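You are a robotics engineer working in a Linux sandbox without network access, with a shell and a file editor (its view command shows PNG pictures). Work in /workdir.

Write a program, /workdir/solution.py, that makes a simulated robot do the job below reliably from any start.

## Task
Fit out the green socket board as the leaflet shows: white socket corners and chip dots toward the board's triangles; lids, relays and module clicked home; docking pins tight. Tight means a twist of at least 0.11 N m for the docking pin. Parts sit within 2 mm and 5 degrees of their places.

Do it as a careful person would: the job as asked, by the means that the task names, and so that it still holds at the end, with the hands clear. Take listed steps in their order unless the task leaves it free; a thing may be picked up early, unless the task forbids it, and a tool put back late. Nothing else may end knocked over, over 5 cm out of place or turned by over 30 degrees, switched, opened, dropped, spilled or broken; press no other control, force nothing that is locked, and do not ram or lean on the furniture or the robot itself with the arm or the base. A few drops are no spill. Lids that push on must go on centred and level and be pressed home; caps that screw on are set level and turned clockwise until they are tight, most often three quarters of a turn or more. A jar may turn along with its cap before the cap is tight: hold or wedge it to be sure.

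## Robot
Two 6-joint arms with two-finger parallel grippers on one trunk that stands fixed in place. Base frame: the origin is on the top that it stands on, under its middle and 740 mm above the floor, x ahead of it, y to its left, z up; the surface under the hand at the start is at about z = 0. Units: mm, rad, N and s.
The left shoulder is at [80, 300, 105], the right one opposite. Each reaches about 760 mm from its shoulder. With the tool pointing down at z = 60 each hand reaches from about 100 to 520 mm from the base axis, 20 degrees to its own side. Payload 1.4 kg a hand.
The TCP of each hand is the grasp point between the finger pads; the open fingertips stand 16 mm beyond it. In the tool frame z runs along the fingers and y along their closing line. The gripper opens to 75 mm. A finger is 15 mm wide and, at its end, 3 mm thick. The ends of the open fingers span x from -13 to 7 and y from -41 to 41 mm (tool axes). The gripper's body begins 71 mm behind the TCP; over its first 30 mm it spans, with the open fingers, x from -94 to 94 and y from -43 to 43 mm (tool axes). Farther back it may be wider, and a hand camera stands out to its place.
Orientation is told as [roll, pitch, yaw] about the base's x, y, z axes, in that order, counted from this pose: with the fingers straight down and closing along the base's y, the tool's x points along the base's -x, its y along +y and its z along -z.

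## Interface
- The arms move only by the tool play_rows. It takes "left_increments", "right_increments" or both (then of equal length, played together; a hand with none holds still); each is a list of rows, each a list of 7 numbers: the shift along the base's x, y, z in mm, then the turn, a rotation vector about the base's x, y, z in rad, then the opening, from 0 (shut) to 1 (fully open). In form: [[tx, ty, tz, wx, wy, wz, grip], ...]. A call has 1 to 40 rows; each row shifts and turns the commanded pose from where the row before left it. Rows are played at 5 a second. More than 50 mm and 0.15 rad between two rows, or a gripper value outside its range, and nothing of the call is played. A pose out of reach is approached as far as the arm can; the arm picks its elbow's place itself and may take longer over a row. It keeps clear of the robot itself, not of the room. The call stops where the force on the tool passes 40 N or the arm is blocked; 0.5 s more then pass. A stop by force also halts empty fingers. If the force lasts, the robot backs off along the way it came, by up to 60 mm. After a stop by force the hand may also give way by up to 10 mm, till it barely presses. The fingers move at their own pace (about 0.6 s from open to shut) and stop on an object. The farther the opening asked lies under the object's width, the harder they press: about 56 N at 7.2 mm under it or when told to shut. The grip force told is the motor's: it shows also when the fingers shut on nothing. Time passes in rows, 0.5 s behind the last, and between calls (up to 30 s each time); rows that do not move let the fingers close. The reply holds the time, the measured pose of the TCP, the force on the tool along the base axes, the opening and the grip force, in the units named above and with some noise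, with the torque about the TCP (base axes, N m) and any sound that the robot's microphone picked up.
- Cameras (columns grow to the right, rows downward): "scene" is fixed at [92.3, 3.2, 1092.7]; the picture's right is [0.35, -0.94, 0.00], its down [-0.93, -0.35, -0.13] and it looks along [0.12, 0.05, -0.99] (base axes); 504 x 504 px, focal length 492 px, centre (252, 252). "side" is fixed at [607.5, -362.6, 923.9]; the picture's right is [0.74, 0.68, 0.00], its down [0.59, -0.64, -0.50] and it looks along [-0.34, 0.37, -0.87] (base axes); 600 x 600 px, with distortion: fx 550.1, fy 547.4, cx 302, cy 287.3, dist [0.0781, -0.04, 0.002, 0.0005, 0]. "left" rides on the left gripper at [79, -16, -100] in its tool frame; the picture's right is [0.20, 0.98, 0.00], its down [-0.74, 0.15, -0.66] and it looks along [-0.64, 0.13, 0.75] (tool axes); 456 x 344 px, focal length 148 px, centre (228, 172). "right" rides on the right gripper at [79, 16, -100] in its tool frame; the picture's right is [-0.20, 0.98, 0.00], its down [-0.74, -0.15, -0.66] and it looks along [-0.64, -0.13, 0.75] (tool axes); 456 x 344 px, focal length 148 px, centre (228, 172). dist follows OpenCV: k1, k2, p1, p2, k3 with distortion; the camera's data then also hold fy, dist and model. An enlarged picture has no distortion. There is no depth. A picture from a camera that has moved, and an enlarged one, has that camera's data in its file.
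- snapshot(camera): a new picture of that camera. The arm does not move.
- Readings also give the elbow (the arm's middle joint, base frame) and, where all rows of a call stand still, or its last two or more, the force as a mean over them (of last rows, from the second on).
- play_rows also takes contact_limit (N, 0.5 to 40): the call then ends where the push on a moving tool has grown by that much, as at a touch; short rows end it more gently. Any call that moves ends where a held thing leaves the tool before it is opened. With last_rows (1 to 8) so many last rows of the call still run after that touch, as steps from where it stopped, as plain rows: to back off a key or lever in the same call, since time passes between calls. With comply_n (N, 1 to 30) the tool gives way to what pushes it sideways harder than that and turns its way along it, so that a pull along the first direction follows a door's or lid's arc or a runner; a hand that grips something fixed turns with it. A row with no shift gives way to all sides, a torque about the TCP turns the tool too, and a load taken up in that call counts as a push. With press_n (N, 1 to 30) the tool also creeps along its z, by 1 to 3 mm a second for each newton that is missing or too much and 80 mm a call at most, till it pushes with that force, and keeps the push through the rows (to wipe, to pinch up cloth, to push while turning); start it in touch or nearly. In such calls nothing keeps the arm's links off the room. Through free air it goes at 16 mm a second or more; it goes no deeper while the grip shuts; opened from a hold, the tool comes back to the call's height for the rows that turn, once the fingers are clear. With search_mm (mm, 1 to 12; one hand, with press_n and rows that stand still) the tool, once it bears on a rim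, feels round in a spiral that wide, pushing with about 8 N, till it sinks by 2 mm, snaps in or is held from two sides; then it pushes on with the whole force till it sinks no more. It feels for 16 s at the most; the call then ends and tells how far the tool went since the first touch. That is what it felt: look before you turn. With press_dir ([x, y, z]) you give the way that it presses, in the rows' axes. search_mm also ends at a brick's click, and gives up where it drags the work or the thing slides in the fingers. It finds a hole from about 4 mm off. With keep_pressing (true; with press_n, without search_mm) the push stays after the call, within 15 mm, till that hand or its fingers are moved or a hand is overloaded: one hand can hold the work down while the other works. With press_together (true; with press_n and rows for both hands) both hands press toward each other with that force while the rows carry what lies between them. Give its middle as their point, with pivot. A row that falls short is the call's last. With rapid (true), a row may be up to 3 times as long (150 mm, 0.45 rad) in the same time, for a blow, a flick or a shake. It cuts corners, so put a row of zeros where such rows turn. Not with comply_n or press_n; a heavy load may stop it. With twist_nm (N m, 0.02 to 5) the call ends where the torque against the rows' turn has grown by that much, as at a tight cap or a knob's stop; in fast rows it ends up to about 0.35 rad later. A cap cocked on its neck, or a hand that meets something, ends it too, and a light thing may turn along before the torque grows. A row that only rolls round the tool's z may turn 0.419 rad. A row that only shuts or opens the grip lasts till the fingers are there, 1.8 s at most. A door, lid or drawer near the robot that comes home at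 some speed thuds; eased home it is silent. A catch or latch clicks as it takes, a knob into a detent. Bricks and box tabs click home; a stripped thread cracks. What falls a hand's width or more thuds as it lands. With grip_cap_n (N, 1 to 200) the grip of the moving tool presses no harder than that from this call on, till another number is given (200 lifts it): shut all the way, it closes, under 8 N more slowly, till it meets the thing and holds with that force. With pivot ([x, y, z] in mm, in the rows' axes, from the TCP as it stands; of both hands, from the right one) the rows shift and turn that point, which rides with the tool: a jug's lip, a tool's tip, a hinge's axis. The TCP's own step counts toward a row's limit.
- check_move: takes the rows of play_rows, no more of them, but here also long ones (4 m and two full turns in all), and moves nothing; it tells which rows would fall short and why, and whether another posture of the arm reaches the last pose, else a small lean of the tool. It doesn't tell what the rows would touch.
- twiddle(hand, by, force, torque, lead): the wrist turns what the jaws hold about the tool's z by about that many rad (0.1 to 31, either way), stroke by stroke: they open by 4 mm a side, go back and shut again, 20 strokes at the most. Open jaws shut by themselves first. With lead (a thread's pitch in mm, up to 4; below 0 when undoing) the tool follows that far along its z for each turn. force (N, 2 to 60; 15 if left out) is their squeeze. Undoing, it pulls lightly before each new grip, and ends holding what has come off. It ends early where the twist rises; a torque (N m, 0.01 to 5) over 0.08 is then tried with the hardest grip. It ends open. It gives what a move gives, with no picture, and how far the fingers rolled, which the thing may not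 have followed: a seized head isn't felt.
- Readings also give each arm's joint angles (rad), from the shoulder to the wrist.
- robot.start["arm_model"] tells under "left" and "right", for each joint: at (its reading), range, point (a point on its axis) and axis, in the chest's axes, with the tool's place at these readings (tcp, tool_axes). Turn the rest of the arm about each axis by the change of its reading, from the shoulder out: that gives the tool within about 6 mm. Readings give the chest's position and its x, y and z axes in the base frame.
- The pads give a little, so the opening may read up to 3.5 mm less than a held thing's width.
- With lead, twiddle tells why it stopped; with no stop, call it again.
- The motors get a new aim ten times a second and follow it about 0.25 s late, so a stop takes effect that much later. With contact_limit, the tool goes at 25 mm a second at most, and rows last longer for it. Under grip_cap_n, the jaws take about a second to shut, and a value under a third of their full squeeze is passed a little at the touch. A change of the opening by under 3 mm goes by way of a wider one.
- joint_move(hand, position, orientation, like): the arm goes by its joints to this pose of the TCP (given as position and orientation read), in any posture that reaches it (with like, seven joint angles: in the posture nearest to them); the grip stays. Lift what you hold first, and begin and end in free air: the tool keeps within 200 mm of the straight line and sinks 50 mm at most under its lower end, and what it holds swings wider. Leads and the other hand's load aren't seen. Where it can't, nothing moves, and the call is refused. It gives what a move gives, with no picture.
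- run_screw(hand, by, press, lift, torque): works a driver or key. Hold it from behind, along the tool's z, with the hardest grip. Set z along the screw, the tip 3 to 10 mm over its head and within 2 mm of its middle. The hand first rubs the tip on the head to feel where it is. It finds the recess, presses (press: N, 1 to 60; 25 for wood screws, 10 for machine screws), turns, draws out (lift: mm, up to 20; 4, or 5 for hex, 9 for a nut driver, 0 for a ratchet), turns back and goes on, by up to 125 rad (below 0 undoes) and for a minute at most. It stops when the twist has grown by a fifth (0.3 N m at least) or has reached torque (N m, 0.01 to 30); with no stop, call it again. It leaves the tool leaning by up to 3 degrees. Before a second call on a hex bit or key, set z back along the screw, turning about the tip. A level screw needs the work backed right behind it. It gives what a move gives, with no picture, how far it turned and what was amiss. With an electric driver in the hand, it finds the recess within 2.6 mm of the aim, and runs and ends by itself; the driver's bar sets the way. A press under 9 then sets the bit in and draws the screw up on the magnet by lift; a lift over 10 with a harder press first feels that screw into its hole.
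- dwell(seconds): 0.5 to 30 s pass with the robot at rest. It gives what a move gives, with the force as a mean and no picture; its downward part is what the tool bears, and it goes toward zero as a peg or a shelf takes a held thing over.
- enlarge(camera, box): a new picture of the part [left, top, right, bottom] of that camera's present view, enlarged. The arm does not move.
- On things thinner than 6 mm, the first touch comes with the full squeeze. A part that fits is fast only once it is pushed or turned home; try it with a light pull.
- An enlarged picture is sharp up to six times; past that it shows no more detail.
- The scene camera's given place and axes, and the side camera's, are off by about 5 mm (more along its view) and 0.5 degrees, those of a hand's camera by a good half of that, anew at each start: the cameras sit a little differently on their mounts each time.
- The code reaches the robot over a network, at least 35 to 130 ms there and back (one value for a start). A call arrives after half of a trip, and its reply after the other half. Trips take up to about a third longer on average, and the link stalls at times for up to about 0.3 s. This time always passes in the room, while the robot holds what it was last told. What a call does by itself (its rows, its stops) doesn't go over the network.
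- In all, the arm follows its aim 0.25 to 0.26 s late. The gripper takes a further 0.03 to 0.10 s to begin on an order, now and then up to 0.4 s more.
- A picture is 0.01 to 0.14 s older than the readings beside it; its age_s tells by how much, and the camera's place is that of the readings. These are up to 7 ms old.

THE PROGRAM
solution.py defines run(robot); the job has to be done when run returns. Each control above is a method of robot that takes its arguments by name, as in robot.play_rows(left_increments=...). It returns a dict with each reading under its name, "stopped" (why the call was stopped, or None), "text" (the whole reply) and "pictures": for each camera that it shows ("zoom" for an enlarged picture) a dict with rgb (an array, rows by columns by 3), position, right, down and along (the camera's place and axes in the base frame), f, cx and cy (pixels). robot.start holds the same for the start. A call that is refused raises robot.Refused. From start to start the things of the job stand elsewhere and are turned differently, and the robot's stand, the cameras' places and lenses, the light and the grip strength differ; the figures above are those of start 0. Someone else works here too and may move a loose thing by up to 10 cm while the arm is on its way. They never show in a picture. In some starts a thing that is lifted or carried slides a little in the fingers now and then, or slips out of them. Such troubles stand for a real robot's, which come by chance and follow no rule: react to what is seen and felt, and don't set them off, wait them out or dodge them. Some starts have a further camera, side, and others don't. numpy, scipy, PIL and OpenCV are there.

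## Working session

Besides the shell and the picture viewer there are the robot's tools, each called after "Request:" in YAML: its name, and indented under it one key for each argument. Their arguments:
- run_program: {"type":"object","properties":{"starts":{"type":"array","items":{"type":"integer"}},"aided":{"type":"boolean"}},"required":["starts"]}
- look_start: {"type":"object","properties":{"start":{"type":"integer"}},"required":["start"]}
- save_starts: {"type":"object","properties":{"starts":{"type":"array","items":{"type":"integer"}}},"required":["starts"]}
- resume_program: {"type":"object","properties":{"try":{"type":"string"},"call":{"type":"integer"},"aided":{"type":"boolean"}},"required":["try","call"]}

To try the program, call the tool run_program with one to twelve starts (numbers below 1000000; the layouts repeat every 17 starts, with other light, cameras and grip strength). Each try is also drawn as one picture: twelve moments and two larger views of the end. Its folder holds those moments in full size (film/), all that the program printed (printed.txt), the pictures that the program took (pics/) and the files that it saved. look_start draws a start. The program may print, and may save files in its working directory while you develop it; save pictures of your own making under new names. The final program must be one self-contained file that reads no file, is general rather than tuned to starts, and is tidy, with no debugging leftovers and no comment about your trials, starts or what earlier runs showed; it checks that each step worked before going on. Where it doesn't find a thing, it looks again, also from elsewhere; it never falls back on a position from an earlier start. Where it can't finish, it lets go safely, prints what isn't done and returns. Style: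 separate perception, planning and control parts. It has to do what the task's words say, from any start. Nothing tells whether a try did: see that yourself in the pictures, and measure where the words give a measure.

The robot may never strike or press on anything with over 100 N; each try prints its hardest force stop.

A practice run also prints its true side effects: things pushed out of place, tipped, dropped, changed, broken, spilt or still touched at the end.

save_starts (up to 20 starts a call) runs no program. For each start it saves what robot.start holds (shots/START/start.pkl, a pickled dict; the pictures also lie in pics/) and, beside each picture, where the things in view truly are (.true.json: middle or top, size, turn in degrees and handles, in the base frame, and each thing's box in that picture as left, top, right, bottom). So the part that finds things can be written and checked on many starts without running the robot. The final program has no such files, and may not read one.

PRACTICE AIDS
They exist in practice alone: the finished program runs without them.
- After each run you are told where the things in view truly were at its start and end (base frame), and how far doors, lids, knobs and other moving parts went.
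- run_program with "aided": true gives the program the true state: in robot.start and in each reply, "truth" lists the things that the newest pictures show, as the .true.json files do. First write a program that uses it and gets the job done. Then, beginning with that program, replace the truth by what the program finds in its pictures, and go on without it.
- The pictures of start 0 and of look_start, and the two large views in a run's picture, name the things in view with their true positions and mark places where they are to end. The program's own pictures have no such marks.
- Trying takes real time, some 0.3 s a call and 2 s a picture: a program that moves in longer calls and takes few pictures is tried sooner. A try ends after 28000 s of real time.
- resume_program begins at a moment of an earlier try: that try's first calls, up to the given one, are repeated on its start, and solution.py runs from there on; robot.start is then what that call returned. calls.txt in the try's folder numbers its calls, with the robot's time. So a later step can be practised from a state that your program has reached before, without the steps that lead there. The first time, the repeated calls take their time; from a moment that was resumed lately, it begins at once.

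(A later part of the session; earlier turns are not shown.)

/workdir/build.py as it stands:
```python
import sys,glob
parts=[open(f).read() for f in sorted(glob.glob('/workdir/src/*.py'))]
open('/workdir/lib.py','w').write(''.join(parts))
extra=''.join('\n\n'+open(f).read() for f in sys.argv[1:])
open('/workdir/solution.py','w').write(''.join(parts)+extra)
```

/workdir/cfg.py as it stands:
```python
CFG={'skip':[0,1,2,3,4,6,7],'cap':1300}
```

```bash
cd /workdir && cat src/76_skills.py && grep -n "GUARDED" src/*.py
```

```text
# ======================================================================
# Control: handling parts
# ======================================================================

class Handling:
    """Takes parts up, sets them down, drags them and passes them from hand to hand."""

    DRAG_FORCE = 8.0

    def __init__(self, hands):
        self.hands, self.bench, self.close_ups = hands, hands.bench, CloseUps(hands.bench)

    def _come_to(self, arm, part, planned):
        """Bring the hand down to a part; returns the access as the part truly lies, or None if that needs a new plan."""
        self.hands.park(self.hands.other(arm))
        arm.set_opening(planned.opening)
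        self.hands.travel(arm, planned.clear)
        access = planned
        for _ in range(2):
            arm.stand()
            seen = self.close_ups.loose(arm, part, access.place)
            if seen is None:
                self.bench.disbelieve(part)
                raise Setback(f"the {part.kind.name} is not where it was")
            access = planned.moved(nearest_alike(part.kind, seen, access.place) @ inverse(planned.place))
            if (gap(access.place, planned.place) > np.array([8, 9 * DEG])).any() or not self.hands.allows({arm.side: access.poses}):
                part.pose, part.doubt = access.place, 2.0
                self.hands.park(arm)
                return None
            if gap(arm.pose, access.clear)[0] < 0.5 * (access.opening - access.grasp.width) - 1:
                break
            arm.line(access.clear)
        arm.line(access.lifted, 8)
        arm.settle(access.lifted)
        arm.line(access.tool, 4)
        arm.settle(access.tool, tries=2)
        return access

    def pick(self, part, planned):
        """Take a part, and lift it unless it may be latched; returns the arm, or None if it lies otherwise than planned."""
        arm = self.hands.arms[planned.side]
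        access = self._come_to(arm, part, planned)
        if access is None:
            return None
        if gap(arm.pose, access.tool)[0] > 3 or not arm.take(part, access.place, access.grasp.width):
            if arm.width < 2:
                self.bench.disbelieve(part)
            arm.let_go(access.opening)
            arm.line(access.clear, 6)
            raise Setback(f"the {arm.side} hand did not get hold of the {part.kind.name}")
        self.bench.parts.remove(part)
        if not access.mounts:
            arm.line(access.lifted, 4)
            arm.line(access.clear)
            arm.check_hold(known=False)
        return arm

    def drag(self, part, planned, shift):
        """Draw a part over the table, with the shut fingertips bearing on its top."""
        arm = self.hands.arms[planned.side]
        access = self._come_to(arm, part, planned)
        if access is not None:
            arm.stand(8, **arm.pushing_down(self.DRAG_FORCE))
            arm.nudge(shift, 2.5, **arm.pushing_down(self.DRAG_FORCE))
            part.pose = shifted(access.place, shift)
            self.leave(arm, access)

    def set_down(self, arm, access):
        self.hands.travel(arm, access.clear)
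        with suppress(Setback):     # a part that cannot be made out has to be set down all the same
            arm.check_hold()
        tool = access.place @ inverse(arm.hold)
        arm.line(shifted(tool, EZ * 5))
        arm.settle(shifted(tool, EZ * 5))
        arm.nudge(-EZ * (arm.pose[2, 3] - tool[2, 3] + 3.5), 2, may_stop=True)
        arm.ease()
        part = arm.let_go(access.opening)
        self.bench.add(part, part.kind.settled(access.place))
        self.leave(arm, access)

    @staticmethod
    def leave(arm, access):
        """Draw the open hand back from a part, the way that it came."""
        start = arm.pose
        arm.line(shifted(start, access.lifted[:3, 3] - access.tool[:3, 3]), 5)
        arm.line(shifted(start, access.clear[:3, 3] - access.tool[:3, 3]))

    def hand_over(self, giver, handover):
        """Pass the held part to the other hand; returns that arm."""
        taker, part, grasp = self.hands.other(giver), giver.part, handover.grasp
        self.hands.park(taker)
        self.hands.travel(giver, handover.place @ inverse(giver.hold))
        giver.check_hold()
        giver.settle(handover.place @ inverse(giver.hold))
        place, taker.opening = giver.held_pose, grasp.width + 2 * HANDOVER_GAP
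        self.hands.travel(taker, backed(place @ grasp.tool, BACK_OFF))
        taker.stand()
        for distance in (24, 16, 0):
            view, camera = taker.look(transform(place, part.kind.middle), part.kind.radius + 15)
            fit = search_shape(part.kind.shape, place, spread(2.5, 1 * DEG), view, camera, 8, [taker.fingers(), giver.fingers()])
            if fit.support < 0.35:
                break
            place = fit.pose
            taker.line(backed(place @ grasp.tool, distance), 4)
            taker.settle(backed(place @ grasp.tool, distance))
        if fit.support < 0.35 or not taker.take(part, place, grasp.width):
            self.draw_back(taker, grasp.width)
            raise Setback(f"the {taker.side} hand could not take over the {part.kind.name}")
        self.draw_back(giver, giver.grip_width)
        taker.check_hold(known=False)
        self.hands.park(giver)
        return taker

    @staticmethod
    def draw_back(arm, width):
        arm.let_go(width + 2 * HANDOVER_GAP)
        arm.line(backed(arm.pose, BACK_OFF), 6)


class Mounting:
    """Puts a held part into its seat, guided by close-ups that show both the part and the board."""

    AIMS = [(0, 0), (0, 0), (0, 0), (0.9, 0), (-0.9, 0), (0, 0.9), (0, -0.9)]   # along and across the line of sight
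    HEIGHTS = [4.5, 3.6, 3.0, 2.6, 2.4]     # over the seat's mouth, while the part is aligned
    PRESS, SEARCH = 26.0, 8.0

    def __init__(self, hands):
        self.hands, self.link, self.bench, self.close_ups = hands, hands.link, hands.bench, CloseUps(hands.bench)

    def _measure(self, arm, place, reach=0, known=True):
        """Update the hold, and tell where the seat truly is."""
        kind = arm.part.kind
        view, camera = arm.look((transform(arm.held_pose, kind.middle) + place[:3, 3]) / 2, kind.radius + 22)
        seen = arm.update_hold(view, camera, self.close_ups.board_screens(np.eye(4)), known)
        return self.close_ups.board(arm, view, camera, [(kind.screen, seen, 0.7)], reach) @ place

    def _height(self, arm, place):
        goal = self._measure(arm, place)
        return arm.held_pose[2, 3] - goal[2, 3]

    def _align(self, arm, place, aim):
        """Bring the part down to just over its seat's mouth; returns the pose that it is to go into."""
        along = unit(arm.sight * [1, 1, 0])
        offset = aim[0] * along + aim[1] * np.cross(EZ, along)
        for number, height in enumerate(self.HEIGHTS):
            goal = shifted(self._measure(arm, place, 0 if number else 5), offset)
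            shift, spin = difference(arm.held_pose, shifted(goal, EZ * (arm.part.kind.plug + height)))
            tilted, askew = np.hypot(*spin[:2]) > (1.6 if number else 0.6) * DEG, abs(spin[2]) > 0.7 * DEG
            if number and np.hypot(*shift[:2]) < 0.4 + 0.1 * number and not tilted and not askew:
                break
            arm.line(nudged(arm.held_pose, np.append(shift, spin * [tilted, tilted, askew])) @ inverse(arm.hold), 3)
        return goal

    @staticmethod
    def _lower(arm, goal):
        """Go straight down until the part should bear on its seat."""
        shift = goal[:3, 3] - arm.held_pose[:3, 3]
        depth = 0.7 - shift[2] - (PIN_ENTRY - 1.5 if arm.part.kind is PIN else 0)
        depths = np.linspace(0.3, depth, math.ceil(depth / 1.5) + 1)
        arm.visit([shifted(arm.pose, [*shift[:2], -z]) for z in depths], may_stop=True)

    def _click_home(self, arm, goal, place, search):
        """Tells whether the part was heard to click or, if it is a lid, seen to be pressed all the way home."""
        clicks, kind = self.link.clicks, arm.part.kind
        self._lower(arm, goal)
        if self.link.clicks > clicks:
            return True
        over_mouth = self._height(arm, place) - kind.plug
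        arm.press(self.PRESS, **search)
        if self.link.clicks > clicks:
            return True
        shift = difference(self._measure(arm, place), arm.held_pose)[0]
        if kind is LID:
            return shift[2] < 1.2 and np.hypot(*shift[:2]) < 2.5
        if shift[2] > 2.0 and abs(over_mouth) < 3:
            arm.correct_height(0.7 * over_mouth)
        return False

    def _slide_home(self, arm, goal, place, search):
        """Tells whether the part was seen to go into its seat."""
        kind = arm.part.kind
        inside = kind.plug - (0.8 if kind is PIN else 1.6 if kind is CHIP else 2.5)
        self._lower(arm, goal)
        height = self._height(arm, place)
        if height > inside and search and kind not in (PIN, CHIP):
            arm.press(self.PRESS / 2, **search)
            height = self._height(arm, place)
        if height < inside and kind is not PIN and arm.nudge(-EZ * 3, 1.5, may_stop=True):
            arm.nudge(EZ * 3, may_stop=True)
        return height < inside

    def _comes_free(self, arm, place):
        """Lift the part off its seat, unless a light pull shows that it is fast."""
        for pulls in range(1, 5):
            arm.nudge(EZ * 3.5, 2, may_stop=True)
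            height = self._height(arm, place)
            if height > arm.part.kind.plug + 1:
                return True
            if height < arm.part.kind.plug - 3.5 and (arm.load < -8 or pulls == 4):
                arm.press(self.PRESS / 2)
                return False
        return True

    def _stays(self, arm, seat, place):
        """Tells whether a part that was taken on its seat is home there; if not, lifts it free."""
        goal = self._measure(arm, place, 5, known=False)
        shift = difference(goal, arm.held_pose)[0]
        if np.hypot(*shift[:2]) < 2.5:
            if (seat.kind is PIN and shift[2] < PIN_ENTRY + 1) or (seat.clicks and self._click_home(arm, goal, place, {})):
                return True
        return not self._comes_free(arm, place)

    def _insert(self, arm, seat, place, clear):
        """Try until the part is in its seat."""
        home = self._click_home if seat.clicks else self._slide_home
        for number, aim in enumerate(self.AIMS):
            goal = self._align(arm, place, aim)
            if home(arm, goal, place, {"search_mm": self.SEARCH} if number else {}) or not self._comes_free(arm, place):
                return
        arm.line(clear)
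        if seat.kind is LID:    # the chip under it may stand high
            seat.under.reopen()
        raise Setback(f"the {seat.name} does not go in")

    def _release(self, arm, part, seat, place, access):
        self.bench.add(part, place, seat)
        arm.ease()
        arm.let_go(access.opening)
        Handling.leave(arm, access)

    def _check_seated(self, arm, part):
        arm.stand()
        fit, seen = self.close_ups.seated(arm, part, *arm.look(part.middle, part.kind.radius + 22))
        if fit.support < 0.35 or (gap(fit.pose, seen) > np.array([2.2, 4 * DEG])).any():
            part.pose = part.pose @ inverse(seen) @ fit.pose
            raise Setback(f"the {part.left_on.name} does not sit in its place")

    def mount(self, arm, seat, access, on_seat=False):
        """Bring the held part to its seat, unless it was taken there, put it in and let go of it."""
        part, clicks = arm.part, self.link.clicks
        place = nearest_alike(seat.kind, self.bench.board @ seat.place, access.place)
        if not on_seat:
            self.hands.travel(arm, access.clear)
            arm.line(access.lifted, 8)
            arm.stand()
        try:
            if not (on_seat and self._stays(arm, seat, place)):
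                self._insert(arm, seat, place, access.clear)
            if seat.kind is PIN:
                Screwing(self.hands, seat).stroke(arm, arm.pose, arm.held_pose[:3, 3], access.clear[:3, 3] - access.tool[:3, 3])
        except Setback:
            if arm.part is None or arm.held_pose[2, 3] < place[2, 3] + seat.kind.plug / 2:
                self._release(arm, part, seat, place, access)
            raise
        self._release(arm, part, seat, place, access)
        if seat.kind is not PIN and not (seat.clicks and self.link.clicks > clicks):
            self._check_seated(arm, part)
        seat.fill(part, place)
src/66_planner.py:10:GUARDED = 180.0     # the robot may keep a hand out of places this near to its column or to an arm's foot
src/66_planner.py:208:            return min(distance, GUARDED) + self.clutter.room(points + shift, 0, 25) - 0.1 * np.linalg.norm(shift)
src/66_planner.py:238:        grid = grid[[np.linalg.norm(from_body(self.models, spot)) > GUARDED + 20 for spot in grid]]
src/72_hands.py:51:        if len(tools) == 1 and np.linalg.norm(list(offsets.values()), axis=2).min() > GUARDED:
src/80_job.py:69:        return np.linalg.norm(from_body(self.hands.models, part.middle)) < GUARDED and self.bench.floor(part.middle) == 0
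```

```bash
cd /workdir && python3 build.py && wc solution.py && python3 exp/undefined.py | grep -v "unused local"; grep -n -i -E "open\(|cfg|dbg|trace|debug|start [0-9]|layout|trial|\brun [0-9]|truth|earlier|pickle|imwrite|np\.save|np\.load|TODO" solution.py; echo ---; grep -n "print(" solution.py; echo ---; sed -n 1,40p solution.py; echo ---; grep -n "#" solution.py | grep -v "# ====" | cut -c1-190 | head -150
```

```text
  3102  18419 156490 solution.py
unused globals ['run']
779:    def reopen(self):
1032:        """Where the map differs from an earlier one of the same camera."""
2449:                seat.reopen()
2791:            seat.under.reopen()
2893:            self.seat.reopen()
---
3074:                print(f"Setback: {setback}.")
3094:                print(f"Interrupted: {fault}.")
3098:        print("Not done: " + ", ".join(undone) + "." if undone else "The board is fitted out.")
---
"""Fits out the socket board as its leaflet shows.

Perception fits the edges of known shapes to pictures: the fixed camera maps the table, and the hands' cameras
measure each part and its seat from near by. Planning chooses a hand, a grasp and a free way for every part,
with a handover or a stop on the table where one grasp will not do. Control carries that out and checks each
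step by sight, feel or sound. After a setback the job frees the hands, looks again and plans anew.
"""

import itertools
import math
from contextlib import suppress
from dataclasses import dataclass, field, replace
from functools import cached_property, lru_cache, partial

import cv2
import numpy as np
from scipy import ndimage
from scipy.optimize import least_squares
from scipy.spatial.transform import Rotation


# ======================================================================
# Geometry: poses are 4 x 4 matrices, lengths are mm, angles are rad
# ======================================================================

EX, EY, EZ = np.eye(3)
DEG = math.pi / 180
TOOL_DOWN = np.diag([-1.0, 1.0, -1.0])


def rotation(vector):
    return cv2.Rodrigues(np.asarray(vector, float))[0]


def rotation_vector(matrix):
    return Rotation.from_matrix(matrix[:3, :3]).as_rotvec()


def pose(position=(0, 0, 0), axes=None):
    result = np.eye(4)
---
23:# Geometry: poses are 4 x 4 matrices, lengths are mm, angles are rad
167:# Perception: pictures
238:# Perception: shapes made of convex solids, and the edges that they show
387:# Perception: fitting a shape's edges to pictures
407:    support: float      # share of the expected edge length that the pictures confirm
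408:    length: float       # expected edge length, in pixels
527:# The things of the job. A part's frame lies under its middle, with z up as it is mounted.
528:# The board's frame lies on the table under its middle, with y toward the row of relays.
539:PIN_ENTRY = 6.3     # how high over its seat a docking pin stands when its thread starts
577:                 [mark(circle(7.05, -10.25, -10.25), 4.4, 1)] * 3)     # the dot tells more than its dark edges do
630:    paint: str              # its main colour
631:    count: int              # how many the job needs
632:    shape: Shape            # what it looks like
633:    hull: list              # what it takes up
634:    faces: list             # where it can be held
635:    turns: int              # in how many turns about its z it is the same
636:    floor: float            # how low the fingers may reach on it when it is mounted
637:    plug: float             # how deep it sinks into its seat
638:    sides: tuple = ()       # axes that can point up when it lies on a side
639:    key: tuple = None       # a white spot that tells its four corners apart
640:    drop: float = 0.0       # how high over its seat it is let go, because the fingers reach below it
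641:    range_error: float = 0.0    # how much farther from the camera it looks between the fingers than it is
740:# What is known about the bench
747:    doubt: float = 3.0      # how far it may be from that pose
749:    left_on: "Seat" = None  # the seat on which it was left without being mounted
765:    place: np.ndarray       # the mounted part's pose in the board's frame
767:    under: "Seat" = None    # the seat that has to be filled first
769:    finished: bool = False  # a docking pin is in its seat before it is tight
806:    parts: list = field(default_factory=list)       # on the table or on the board, not in a hand
807:    fixtures: list = field(default_factory=list)    # bodies that stay where they are
808:    strangers: list = field(default_factory=list)   # bodies over things that are no part of the job
809:    phantoms: list = field(default_factory=list)    # parts that seemed to be there from afar, but not from near by
887:# Perception: where a hand and its camera truly are
939:# Perception: the table as a whole
959:         "blue": (-0.55, 0.57), "green": (-0.62, -0.28)}     # logarithms of red and of blue over green
1106:# Perception: finding the parts on maps of the table
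1124:    score: float    # how well its edges and its colour agree with the picture, up to 1
1125:    shown: float    # the share of it that nothing hides
1260:# Perception: close-ups from a hand's camera
1362:# Planning: keeping the hand, its load and the arm clear of things
1574:# Planning: ways to hold a part, and to reach it where it lies or goes
1583:    tool: np.ndarray    # the tool's pose in the part's frame
1676:# Planning: how a part gets to its seat
1680:FINGER_GAPS = {6.5: 0.0, 4.0: 0.6, 2.2: 2.0}    # between an open finger and the part, with their costs
1682:GUARDED = 180.0     # the robot may keep a hand out of places this near to its column or to an arm's foot
1691:    place: np.ndarray   # the part's pose there
1692:    tool: np.ndarray    # the tool's pose there,
1693:    lifted: np.ndarray  # straight above it,
1694:    clear: np.ndarray   # and where the fingertips are well over the part
1709:    place: np.ndarray   # the part's pose in the air
1710:    grasp: Grasp        # the taking hand's grasp
1717:    slack: float = 0.0      # comes off all clearances
1718:    strangers: bool = True  # whether it heeds the things that are only guessed at
1747:                         for side, model in models.items()}     # with the other arm at rest
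1994:# Control: one arm
2010:        self.clicks = 0     # how many have been heard
2032:        self.opening = FULL_OPENING     # as last ordered
2033:        self.trail = []                 # the joint waypoints of its last route
2034:        self.part = None                # what it holds,
2035:        self.hold = None                # that part's pose in the tool's frame,
2036:        self.grip_width = None          # its width between the fingers,
2037:        self.range_error = 0.0          # and how much farther from the camera it looks than it is
2197:# Control: both arms over the bench
2203:    LEEWAY = 3.0    # how much nearer to the robot's body than planned a hand may get
2209:        self.answers = {}   # what the robot has said of poses near its body
2334:# Control: looking over the bench
2341:    AT_REST, STRETCHED, INWARD = (), (12 * DEG, 320), (-38 * DEG, 205)  # stances of the arms, which hide different things
2347:        self.stance = self.AT_REST  # in which the arms leave the board in view
2348:        self.first = None           # the map from before any part was moved
2349:        self.hidden = []            # strangers that the parked arms hide
2350:        self.blind_spots = None     # points of the table that the fixed camera does not see
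2525:    SEEN, BORNE_OUT = 0.42, 0.34    # the least support of a fit that is believed, and of one that agrees with the record
2571:# Control: handling parts
2639:        with suppress(Setback):     # a part that cannot be made out has to be set down all the same
2692:    AIMS = [(0, 0), (0, 0), (0, 0), (0.9, 0), (-0.9, 0), (0, 0.9), (0, -0.9)]   # along and across the line of sight
2693:    HEIGHTS = [4.5, 3.6, 3.0, 2.6, 2.4]     # over the seat's mouth, while the part is aligned
2790:        if seat.kind is LID:    # the chip under it may stand high
2833:    GRIP, TWIST = 35.0, 0.22    # N and N m: the fingers slip at well over this twist, and well under what strips the thread
2836:    RETREAT = EZ * 62           # from the grip to over the pin's tip
2927:# The job
2939:    failed: list = field(default_factory=list)  # picks that came to nothing
2940:    staged: bool = False                        # whether a part has been set down to be taken anew
3093:            except Exception as fault:  # whatever it was, no part may be left in a hand
```

Request:
run_program:
  starts: [200,201,202,203,204,205,206,207,208,209]
  aided: false

```text
start 200: the program ran to its end; ended at 1262 s after 1149 calls; force stops 0; side effects: none; picture: runs/044_start200/film.png
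truly, at the start (base frame, mm): test socket middle [228.0, 229.0, 8.0], turned 106.0 degrees; set-up chip middle [291.0, -115.0, 23.0], turned 175.0 degrees; heat sink middle [326.0, 245.0, 14.0], turned -88.0 degrees; test socket middle [201.0, 52.0, 8.0], turned -154.0 degrees; set-up chip middle [285.0, -187.0, 23.0], turned -95.0 degrees; heat sink middle [391.0, 229.0, 14.0], turned 24.0 degrees; socket lid middle [250.0, 337.0, 9.0], turned 68.0 degrees; docking pin middle [267.0, -45.0, 10.0], turned 170.0 degrees; socket lid middle [442.0, 335.0, 9.0], turned 76.0 degrees; docking pin middle [468.0, -243.0, 26.0], turned -43.0 degrees; plug-in relay middle [486.0, 147.0, 16.0], turned -25.0 degrees; plug-in relay middle [246.0, -40.0, 16.0], turned 97.0 degrees; plug-in relay middle [499.0, -122.0, 16.0], turned 97.0 degrees; plug-in relay middle [203.0, -214.0, 16.0], turned 171.0 degrees; memory module middle [612.0, -199.0, 6.0], turned -135.0 degrees; relay and chip board middle [348.0, -156.0, 11.0], turned -95.0 degrees
truly, at the end (base frame, mm): test socket middle [343.0, 112.0, 26.0], turned -90.0 degrees; set-up chip middle [343.0, 113.0, 31.0], turned -90.0 degrees; heat sink middle [343.0, 28.0, 47.0], turned -90.0 degrees; test socket middle [343.0, 28.0, 26.0], turned -90.0 degrees; set-up chip middle [343.0, 28.0, 31.0], turned -90.0 degrees; heat sink middle [343.0, 112.0, 47.0], turned 0.0 degrees; socket lid middle [343.0, 112.0, 33.0], turned 90.0 degrees; docking pin middle [343.0, 173.0, 42.0], turned -120.0 degrees; socket lid middle [343.0, 28.0, 33.0], turned 90.0 degrees; docking pin middle [343.0, -33.0, 42.0], turned 167.0 degrees; plug-in relay middle [413.0, 138.0, 35.0], turned 90.0 degrees; plug-in relay middle [413.0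, 105.0, 35.0], turned 90.0 degrees; plug-in relay middle [413.0, 35.0, 35.0], turned 90.0 degrees; plug-in relay middle [413.0, 2.0, 35.0], turned -90.0 degrees; memory module middle [413.0, 70.0, 34.0], turned 90.0 degrees; suction cup middle [329.0, 495.0, 21.0], turned -90.0 degrees
Setback: the left arm finds no free way.
The board is fitted out.

start 201: the program ran to its end; ended at 1168 s after 980 calls; force stops 0; side effects: none; picture: runs/044_start201/film.png
truly, at the start (base frame, mm): test socket middle [481.0, 275.0, 8.0], turned 140.0 degrees; set-up chip middle [255.0, -282.0, 23.0], turned 180.0 degrees; heat sink middle [401.0, 273.0, 14.0], turned -112.0 degrees; test socket middle [314.0, 170.0, 8.0], turned 168.0 degrees; set-up chip middle [255.0, -354.0, 23.0], turned -90.0 degrees; heat sink middle [302.0, 276.0, 14.0], turned 1.0 degrees; socket lid middle [169.0, 36.0, 9.0], turned -159.0 degrees; docking pin middle [193.0, -47.0, 26.0], turned 122.0 degrees; socket lid middle [399.0, 163.0, 9.0], turned 136.0 degrees; docking pin middle [445.0, -238.0, 26.0], turned -34.0 degrees; plug-in relay middle [178.0, -367.0, 16.0], turned -109.0 degrees; plug-in relay middle [453.0, 53.0, 16.0], turned 6.0 degrees; plug-in relay middle [433.0, -194.0, 16.0], turned 74.0 degrees; plug-in relay middle [245.0, -429.0, 16.0], turned -96.0 degrees; memory module middle [355.0, -219.0, 6.0], turned 28.0 degrees; thumb nut middle [331.0, 345.0, 17.0], turned -90.0 degrees
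truly, at the end (base frame, mm): test socket middle [292.0, -122.0, 26.0], turned -90.0 degrees; set-up chip middle [292.0, -122.0, 31.0], turned -90.0 degrees; heat sink middle [294.0, -37.0, 47.0], turned 180.0 degrees; test socket middle [293.0, -38.0, 26.0], turned -90.0 degrees; set-up chip middle [294.0, -38.0, 31.0], turned -90.0 degrees; heat sink middle [292.0, -122.0, 47.0], turned -90.0 degrees; socket lid middle [292.0, -122.0, 33.0], turned 90.0 degrees; docking pin middle [292.0, -183.0, 42.0], turned 95.0 degrees; socket lid middle [293.0, -38.0, 33.0], turned 90.0 degrees; docking pin middle [293.0, 23.0, 42.0], turned -177.0 degrees; plug-in relay middle [363.0, -12.0, 35.0], turned 90.0 degrees; plug-in relay middle [363.0, -45.0, 35.0], turned -90.0 degrees; plug-in relay middle [363.0, -116.0, 35.0], turned 90.0 degrees; plug-in relay middle [362.0, -148.0, 35.0], turned 90.0 degrees; memory module middle [363.0, -80.0, 34.0], turned -90.0 degrees; suction cup middle [279.0, 387.0, 21.0], turned -90.0 degrees
The board is fitted out.

start 202: the program ran to its end; ended at 1449 s after 1266 calls; force stops 0; side effects: none; picture: runs/044_start202/film.png
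truly, at the start (base frame, mm): test socket middle [147.0, 235.0, 8.0], turned -134.0 degrees; set-up chip middle [276.0, -140.0, 23.0], turned -177.0 degrees; heat sink middle [232.0, 79.0, 14.0], turned -157.0 degrees; test socket middle [489.0, 157.0, 8.0], turned 161.0 degrees; set-up chip middle [280.0, -212.0, 23.0], turned -87.0 degrees; heat sink middle [211.0, 349.0, 14.0], turned -79.0 degrees; socket lid middle [490.0, 22.0, 9.0], turned 85.0 degrees; docking pin middle [247.0, 191.0, 26.0], turned 172.0 degrees; socket lid middle [438.0, 309.0, 9.0], turned -113.0 degrees; docking pin middle [376.0, -331.0, 26.0], turned 49.0 degrees; plug-in relay middle [308.0, -304.0, 16.0], turned -7.0 degrees; plug-in relay middle [157.0, 52.0, 16.0], turned -65.0 degrees; plug-in relay middle [407.0, -80.0, 16.0], turned 103.0 degrees; plug-in relay middle [479.0, -91.0, 16.0], turned 143.0 degrees; memory module middle [495.0, -157.0, 6.0], turned 111.0 degrees; relay and chip board middle [338.0, -173.0, 11.0], turned -87.0 degrees
truly, at the end (base frame, mm): test socket middle [343.0, 112.0, 26.0], turned -90.0 degrees; set-up chip middle [343.0, 112.0, 31.0], turned -90.0 degrees; heat sink middle [343.0, 29.0, 47.0], turned -180.0 degrees; test socket middle [343.0, 29.0, 26.0], turned -90.0 degrees; set-up chip middle [343.0, 29.0, 31.0], turned -91.0 degrees; heat sink middle [343.0, 112.0, 47.0], turned 0.0 degrees; socket lid middle [343.0, 29.0, 33.0], turned 90.0 degrees; docking pin middle [343.0, 173.0, 42.0], turned 36.0 degrees; socket lid middle [343.0, 112.0, 33.0], turned -90.0 degrees; docking pin middle [343.0, -33.0, 42.0], turned 98.0 degrees; plug-in relay middle [413.0, 35.0, 35.0], turned 90.0 degrees; plug-in relay middle [413.0,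 106.0, 35.0], turned -90.0 degrees; plug-in relay middle [413.0, 138.0, 35.0], turned 90.0 degrees; plug-in relay middle [413.0, 2.0, 35.0], turned -90.0 degrees; memory module middle [413.0, 70.0, 34.0], turned -90.0 degrees; suction cup middle [329.0, 495.0, 21.0], turned -90.0 degrees
Setback: the socket is not where it was.
The board is fitted out.

start 203: the program ran to its end; ended at 1259 s after 1061 calls; force stops 0; side effects: none; picture: runs/044_start203/film.png
truly, at the start (base frame, mm): test socket middle [234.0, 24.0, 8.0], turned 68.0 degrees; set-up chip middle [305.0, -132.0, 23.0], turned -180.0 degrees; heat sink middle [284.0, 330.0, 14.0], turned -63.0 degrees; test socket middle [264.0, 252.0, 8.0], turned 104.0 degrees; set-up chip middle [305.0, -204.0, 23.0], turned -90.0 degrees; heat sink middle [427.0, 232.0, 14.0], turned 50.0 degrees; socket lid middle [152.0, 81.0, 9.0], turned -82.0 degrees; docking pin middle [482.0, -57.0, 26.0], turned -79.0 degrees; socket lid middle [244.0, 469.0, 9.0], turned 97.0 degrees; docking pin middle [172.0, -139.0, 26.0], turned 16.0 degrees; plug-in relay middle [114.0, -19.0, 16.0], turned 149.0 degrees; plug-in relay middle [213.0, -61.0, 16.0], turned 149.0 degrees; plug-in relay middle [558.0, -219.0, 16.0], turned 25.0 degrees; plug-in relay middle [227.0, -254.0, 16.0], turned 58.0 degrees; memory module middle [492.0, -99.0, 6.0], turned -67.0 degrees; relay and chip board middle [365.0, -168.0, 11.0], turned -90.0 degrees
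truly, at the end (base frame, mm): test socket middle [343.0, 28.0, 26.0], turned -90.0 degrees; set-up chip middle [343.0, 112.0, 31.0], turned -91.0 degrees; heat sink middle [342.0, 112.0, 47.0], turned 179.0 degrees; test socket middle [343.0, 112.0, 26.0], turned -90.0 degrees; set-up chip middle [343.0, 28.0, 31.0], turned -90.0 degrees; heat sink middle [343.0, 28.0, 47.0], turned 0.0 degrees; socket lid middle [343.0, 28.0, 33.0], turned 0.0 degrees; docking pin middle [343.0, -33.0, 42.0], turned 149.0 degrees; socket lid middle [343.0, 112.0, 33.0], turned 89.0 degrees; docking pin middle [343.0, 173.0, 42.0], turned 97.0 degrees; plug-in relay middle [413.0, 138.0, 35.0], turned 90.0 degrees; plug-in relay middle [413.0, 105.0, 35.0], turned 90.0 degrees; plug-in relay middle [413.0, 35.0, 35.0], turned 90.0 degrees; plug-in relay middle [413.0, 2.0, 35.0], turned 90.0 degrees; memory module middle [413.0, 70.0, 34.0], turned 90.0 degrees; suction cup middle [329.0, 495.0, 21.0], turned -90.0 degrees
Setback: the docking pin is not where it was.
The board is fitted out.

start 204: the program ran to its end; ended at 1219 s after 1066 calls; force stops 0; side effects: none; picture: runs/044_start204/film.png
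truly, at the start (base frame, mm): test socket middle [490.0, 48.0, 8.0], turned 68.0 degrees; set-up chip middle [305.0, -132.0, 23.0], turned -180.0 degrees; heat sink middle [498.0, 192.0, 14.0], turned -33.0 degrees; test socket middle [321.0, 342.0, 8.0], turned -106.0 degrees; set-up chip middle [305.0, -204.0, 23.0], turned -90.0 degrees; heat sink middle [534.0, 399.0, 14.0], turned -66.0 degrees; socket lid middle [200.0, 9.0, 9.0], turned 153.0 degrees; docking pin middle [141.0, 128.0, 26.0], turned -175.0 degrees; socket lid middle [457.0, 368.0, 9.0], turned -122.0 degrees; docking pin middle [177.0, -191.0, 26.0], turned 22.0 degrees; plug-in relay middle [483.0, -130.0, 16.0], turned 135.0 degrees; plug-in relay middle [562.0, -244.0, 16.0], turned 65.0 degrees; plug-in relay middle [500.0, -44.0, 16.0], turned -81.0 degrees; plug-in relay middle [277.0, -61.0, 11.0], turned 100.0 degrees; memory module middle [498.0, -205.0, 6.0], turned 94.0 degrees; relay and chip board middle [365.0, -168.0, 11.0], turned -90.0 degrees
truly, at the end (base frame, mm): test socket middle [343.0, 28.0, 26.0], turned -90.0 degrees; set-up chip middle [343.0, 112.0, 31.0], turned -90.0 degrees; heat sink middle [343.0, 112.0, 47.0], turned 0.0 degrees; test socket middle [343.0, 112.0, 26.0], turned -90.0 degrees; set-up chip middle [343.0, 28.0, 31.0], turned -90.0 degrees; heat sink middle [343.0, 28.0, 47.0], turned 180.0 degrees; socket lid middle [343.0, 28.0, 33.0], turned 180.0 degrees; docking pin middle [343.0, 173.0, 42.0], turned -51.0 degrees; socket lid middle [343.0, 112.0, 33.0], turned 180.0 degrees; docking pin middle [343.0, -33.0, 42.0], turned 117.0 degrees; plug-in relay middle [413.0, 35.0, 35.0], turned -90.0 degrees; plug-in relay middle [413.0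, 2.0, 35.0], turned 90.0 degrees; plug-in relay middle [413.0, 138.0, 35.0], turned -90.0 degrees; plug-in relay middle [413.0, 105.0, 35.0], turned -90.0 degrees; memory module middle [413.0, 70.0, 34.0], turned -89.0 degrees; suction cup middle [329.0, 495.0, 21.0], turned -90.0 degrees
The board is fitted out.

start 205: the program ran to its end; ended at 1103 s after 979 calls; force stops 0; side effects: none; picture: runs/044_start205/film.png
truly, at the start (base frame, mm): test socket middle [229.0, 20.0, 8.0], turned -87.0 degrees; set-up chip middle [319.0, -120.0, 23.0], turned 175.0 degrees; heat sink middle [240.0, 158.0, 14.0], turned -96.0 degrees; test socket middle [278.0, 325.0, 8.0], turned 168.0 degrees; set-up chip middle [312.0, -192.0, 23.0], turned -95.0 degrees; heat sink middle [545.0, 339.0, 14.0], turned -75.0 degrees; socket lid middle [378.0, 320.0, 9.0], turned -92.0 degrees; docking pin middle [326.0, -334.0, 26.0], turned -111.0 degrees; socket lid middle [429.0, 239.0, 9.0], turned 15.0 degrees; docking pin middle [235.0, -45.0, 26.0], turned 110.0 degrees; plug-in relay middle [185.0, -121.0, 16.0], turned -103.0 degrees; plug-in relay middle [367.0, -276.0, 16.0], turned 89.0 degrees; plug-in relay middle [240.0, -135.0, 16.0], turned 57.0 degrees; plug-in relay middle [507.0, -99.0, 16.0], turned -42.0 degrees; memory module middle [512.0, -42.0, 6.0], turned -130.0 degrees; relay and chip board middle [375.0, -162.0, 11.0], turned -95.0 degrees
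truly, at the end (base frame, mm): heat sink middle [343.0, 112.0, 47.0], turned -90.0 degrees; test socket middle [343.0, 112.0, 26.0], turned -90.0 degrees; set-up chip middle [343.0, 113.0, 31.0], turned -90.0 degrees; heat sink middle [344.0, 28.0, 47.0], turned 90.0 degrees; socket lid middle [343.0, 112.0, 33.0], turned -90.0 degrees; docking pin middle [343.0, -33.0, 42.0], turned 118.0 degrees; socket lid middle [343.0, 28.0, 33.0], turned 0.0 degrees; docking pin middle [343.0, 173.0, 42.0], turned 141.0 degrees; plug-in relay middle [413.0, 139.0, 35.0], turned -90.0 degrees; plug-in relay middle [413.0, 2.0, 35.0], turned 90.0 degrees; plug-in relay middle [413.0, 35.0, 35.0], turned 90.0 degrees; plug-in relay middle [413.0, 106.0, 35.0], turned 90.0 degrees; memory module middle [413.0, 71.0, 34.0], turned -90.0 degrees; suction cup middle [329.0, 495.0, 21.0], turned -90.0 degrees; suction cup middle [329.0, 537.0, 21.0], turned -90.0 degrees; thumb nut middle [381.0, 495.0, 17.0], turned -90.0 degrees
The board is fitted out.

start 206: the program ran to its end; ended at 1128 s after 1087 calls; force stops 0; side effects: none; picture: runs/044_start206/film.png
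truly, at the start (base frame, mm): test socket middle [174.0, 380.0, 8.0], turned -153.0 degrees; set-up chip middle [255.0, -182.0, 23.0], turned 180.0 degrees; heat sink middle [187.0, 119.0, 14.0], turned 151.0 degrees; test socket middle [159.0, 21.0, 8.0], turned -45.0 degrees; set-up chip middle [255.0, -254.0, 23.0], turned -90.0 degrees; heat sink middle [416.0, 201.0, 14.0], turned 33.0 degrees; socket lid middle [141.0, 199.0, 9.0], turned 66.0 degrees; docking pin middle [379.0, -375.0, 26.0], turned -169.0 degrees; socket lid middle [287.0, 203.0, 9.0], turned -94.0 degrees; docking pin middle [155.0, -45.0, 26.0], turned -167.0 degrees; plug-in relay middle [174.0, -108.0, 16.0], turned 65.0 degrees; plug-in relay middle [133.0, -129.0, 16.0], turned 95.0 degrees; plug-in relay middle [470.0, -70.0, 16.0], turned -138.0 degrees; plug-in relay middle [456.0, 26.0, 16.0], turned 177.0 degrees; memory module middle [463.0, -149.0, 6.0], turned -163.0 degrees; relay and chip board middle [315.0, -218.0, 11.0], turned -90.0 degrees
truly, at the end (base frame, mm): test socket middle [293.0, 62.0, 26.0], turned -90.0 degrees; set-up chip middle [292.0, -22.0, 31.0], turned -90.0 degrees; heat sink middle [293.0, -22.0, 47.0], turned 0.0 degrees; test socket middle [292.0, -22.0, 26.0], turned -90.0 degrees; heat sink middle [292.0, 62.0, 47.0], turned 0.0 degrees; socket lid middle [292.0, -22.0, 33.0], turned 90.0 degrees; docking pin middle [292.0, -83.0, 42.0], turned -107.0 degrees; socket lid middle [293.0, 62.0, 33.0], turned -90.0 degrees; docking pin middle [293.0, 123.0, 42.0], turned -125.0 degrees; plug-in relay middle [362.0, 88.0, 35.0], turned 90.0 degrees; plug-in relay middle [362.0, -48.0, 35.0], turned 90.0 degrees; plug-in relay middle [362.0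, -15.0, 35.0], turned 90.0 degrees; plug-in relay middle [363.0, 55.0, 35.0], turned 90.0 degrees; memory module middle [363.0, 20.0, 34.0], turned 90.0 degrees; suction cup middle [279.0, 445.0, 21.0], turned -90.0 degrees; suction cup middle [279.0, 487.0, 21.0], turned -90.0 degrees
The board is fitted out.

start 207: the program ran to its end; ended at 1075 s after 968 calls; force stops 0; side effects: none; picture: runs/044_start207/film.png
truly, at the start (base frame, mm): test socket middle [215.0, 147.0, 8.0], turned -22.0 degrees; set-up chip middle [306.0, -225.0, 23.0], turned 180.0 degrees; heat sink middle [421.0, 165.0, 14.0], turned 13.0 degrees; test socket middle [100.0, 159.0, 8.0], turned -138.0 degrees; set-up chip middle [306.0, -297.0, 23.0], turned -90.0 degrees; heat sink middle [470.0, 239.0, 14.0], turned -176.0 degrees; socket lid middle [256.0, 324.0, 9.0], turned 87.0 degrees; docking pin middle [212.0, 20.0, 26.0], turned 20.0 degrees; socket lid middle [303.0, 197.0, 9.0], turned -13.0 degrees; docking pin middle [232.0, -284.0, 26.0], turned 135.0 degrees; plug-in relay middle [395.0, -450.0, 16.0], turned 170.0 degrees; plug-in relay middle [481.0, 174.0, 16.0], turned -52.0 degrees; plug-in relay middle [444.0, -383.0, 16.0], turned 79.0 degrees; plug-in relay middle [479.0, -2.0, 16.0], turned -49.0 degrees; memory module middle [339.0, -399.0, 6.0], turned -60.0 degrees; relay and chip board middle [366.0, -261.0, 11.0], turned -90.0 degrees
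truly, at the end (base frame, mm): test socket middle [343.0, -72.0, 26.0], turned -90.0 degrees; set-up chip middle [343.0, -72.0, 31.0], turned -90.0 degrees; heat sink middle [343.0, -72.0, 47.0], turned 90.0 degrees; test socket middle [343.0, 12.0, 26.0], turned -90.0 degrees; set-up chip middle [343.0, 13.0, 31.0], turned -90.0 degrees; heat sink middle [343.0, 12.0, 47.0], turned -90.0 degrees; socket lid middle [343.0, -72.0, 33.0], turned 90.0 degrees; docking pin middle [343.0, 73.0, 42.0], turned 35.0 degrees; socket lid middle [343.0, 12.0, 33.0], turned 0.0 degrees; docking pin middle [343.0, -133.0, 42.0], turned 80.0 degrees; plug-in relay middle [413.0, 38.0, 35.0], turned -90.0 degrees; plug-in relay middle [413.0, 5.0, 35.0], turned -90.0 degrees; plug-in relay middle [413.0, -65.0, 35.0], turned 90.0 degrees; plug-in relay middle [413.0, -98.0, 35.0], turned -90.0 degrees; memory module middle [413.0, -30.0, 34.0], turned -90.0 degrees; suction cup middle [329.0, 395.0, 21.0], turned -90.0 degrees
The board is fitted out.

start 208: the program ran to its end; ended at 1445 s after 1204 calls; force stops 0; side effects: none; picture: runs/044_start208/film.png
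truly, at the start (base frame, mm): test socket middle [354.0, 211.0, 8.0], turned -66.0 degrees; set-up chip middle [292.0, -212.0, 23.0], turned -176.0 degrees; heat sink middle [440.0, 198.0, 14.0], turned -80.0 degrees; test socket middle [144.0, 147.0, 8.0], turned 27.0 degrees; set-up chip middle [297.0, -284.0, 23.0], turned -86.0 degrees; heat sink middle [210.0, 333.0, 14.0], turned -3.0 degrees; socket lid middle [243.0, 162.0, 9.0], turned 70.0 degrees; docking pin middle [349.0, -371.0, 26.0], turned -36.0 degrees; socket lid middle [382.0, 302.0, 9.0], turned 93.0 degrees; docking pin middle [548.0, -359.0, 26.0], turned -29.0 degrees; plug-in relay middle [180.0, -355.0, 16.0], turned -48.0 degrees; plug-in relay middle [497.0, -252.0, 16.0], turned 59.0 degrees; plug-in relay middle [175.0, 6.0, 16.0], turned -23.0 degrees; plug-in relay middle [178.0, -308.0, 16.0], turned -25.0 degrees; memory module middle [208.0, -183.0, 6.0], turned -89.0 degrees; thumb nut middle [381.0, 395.0, 17.0], turned -90.0 degrees
truly, at the end (base frame, mm): test socket middle [343.0, 12.0, 26.0], turned -90.0 degrees; set-up chip middle [343.0, -72.0, 31.0], turned -90.0 degrees; heat sink middle [343.0, 11.0, 47.0], turned 0.0 degrees; test socket middle [342.0, -72.0, 26.0], turned -90.0 degrees; set-up chip middle [343.0, 12.0, 31.0], turned -90.0 degrees; heat sink middle [342.0, -72.0, 47.0], turned -91.0 degrees; socket lid middle [343.0, 12.0, 33.0], turned 90.0 degrees; docking pin middle [343.0, 73.0, 42.0], turned 59.0 degrees; socket lid middle [342.0, -72.0, 33.0], turned 90.0 degrees; docking pin middle [342.0, -133.0, 42.0], turned 33.0 degrees; plug-in relay middle [412.0, -66.0, 35.0], turned 90.0 degrees; plug-in relay middle [413.0, 4.0, 35.0], turned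 90.0 degrees; plug-in relay middle [413.0, 38.0, 35.0], turned -90.0 degrees; plug-in relay middle [412.0, -99.0, 35.0], turned 90.0 degrees; memory module middle [413.0, -31.0, 34.0], turned -90.0 degrees; suction cup middle [329.0, 395.0, 21.0], turned -90.0 degrees
Setback: the black relay slipped out of the right hand.
The board is fitted out.

start 209: the program ran to its end; ended at 1766 s after 1681 calls; force stops 0; side effects: none; picture: runs/044_start209/film.png
truly, at the start (base frame, mm): test socket middle [114.0, 38.0, 8.0], turned 25.0 degrees; set-up chip middle [255.0, -182.0, 23.0], turned 180.0 degrees; heat sink middle [47.0, 154.0, 14.0], turned -43.0 degrees; test socket middle [220.0, 203.0, 8.0], turned 51.0 degrees; set-up chip middle [255.0, -254.0, 23.0], turned -90.0 degrees; heat sink middle [183.0, 348.0, 14.0], turned 138.0 degrees; socket lid middle [386.0, 212.0, 9.0], turned -126.0 degrees; docking pin middle [451.0, 47.0, 26.0], turned -124.0 degrees; socket lid middle [400.0, 351.0, 9.0], turned 81.0 degrees; docking pin middle [445.0, -92.0, 26.0], turned -43.0 degrees; plug-in relay middle [421.0, -32.0, 16.0], turned 48.0 degrees; plug-in relay middle [470.0, -166.0, 16.0], turned 101.0 degrees; plug-in relay middle [465.0, -42.0, 16.0], turned -103.0 degrees; plug-in relay middle [179.0, -280.0, 16.0], turned -149.0 degrees; memory module middle [380.0, -117.0, 6.0], turned 12.0 degrees; relay and chip board middle [315.0, -218.0, 11.0], turned -90.0 degrees
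truly, at the end (base frame, mm): test socket middle [285.0, -15.0, 26.0], turned -83.0 degrees; set-up chip middle [274.0, 69.0, 31.0], turned -83.0 degrees; heat sink middle [274.0, 69.0, 47.0], turned 8.0 degrees; set-up chip middle [285.0, -14.0, 31.0], turned -83.0 degrees; heat sink middle [286.0, -15.0, 47.0], turned 98.0 degrees; socket lid middle [274.0, 69.0, 33.0], turned -172.0 degrees; docking pin middle [266.0, 129.0, 42.0], turned -77.0 degrees; socket lid middle [285.0, -15.0, 33.0], turned 8.0 degrees; docking pin middle [293.0, -75.0, 42.0], turned -32.0 degrees; plug-in relay middle [354.0, 1.0, 35.0], turned 98.0 degrees; plug-in relay middle [345.0, 71.0, 35.0], turned -82.0 degrees; plug-in relay middle [340.0, 104.0, 35.0], turned -82.0 degrees; plug-in relay middle [358.0, -31.0, 35.0], turned 98.0 degrees; memory module middle [349.0, 37.0, 35.0], turned 97.0 degrees; suction cup middle [279.0, 445.0, 21.0], turned -90.0 degrees; suction cup middle [279.0, 487.0, 21.0], turned -90.0 degrees
Setback: the board is not where it was.
Setback: the left docking pin does not go in.
Setback: the board is not where it was.
Setback: the board is not where it was.
Setback: the board is not where it was.
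Setback: the socket on site 1 does not sit in its place.
Setback: the lid is not where it was.
The board is fitted out.
```

```bash
cd /workdir && ls runs/044_start209 && cat runs/044_start209/printed.txt && sed -n 1,5p runs/044_start209/calls.txt | cut -c1-250 && wc -l runs/044_start209/calls.txt && ls runs/044_start209/pics | wc -l && ls runs/044_start209/pics | grep scene | grep png | tr '\n' ' '
```

```text
calls.txt
film
film.png
pics
printed.txt
solution.py
Setback: the board is not where it was.
Setback: the left docking pin does not go in.
Setback: the board is not where it was.
Setback: the board is not where it was.
Setback: the board is not where it was.
Setback: the socket on site 1 does not sit in its place.
Setback: the lid is not where it was.
The board is fitted out.
1 1.8 s play_rows
2 1.9 s enlarge
3 1.9 s enlarge
4 2.0 s enlarge
5 2.1 s enlarge
1681 runs/044_start209/calls.txt
1204
000_scene.png 
```

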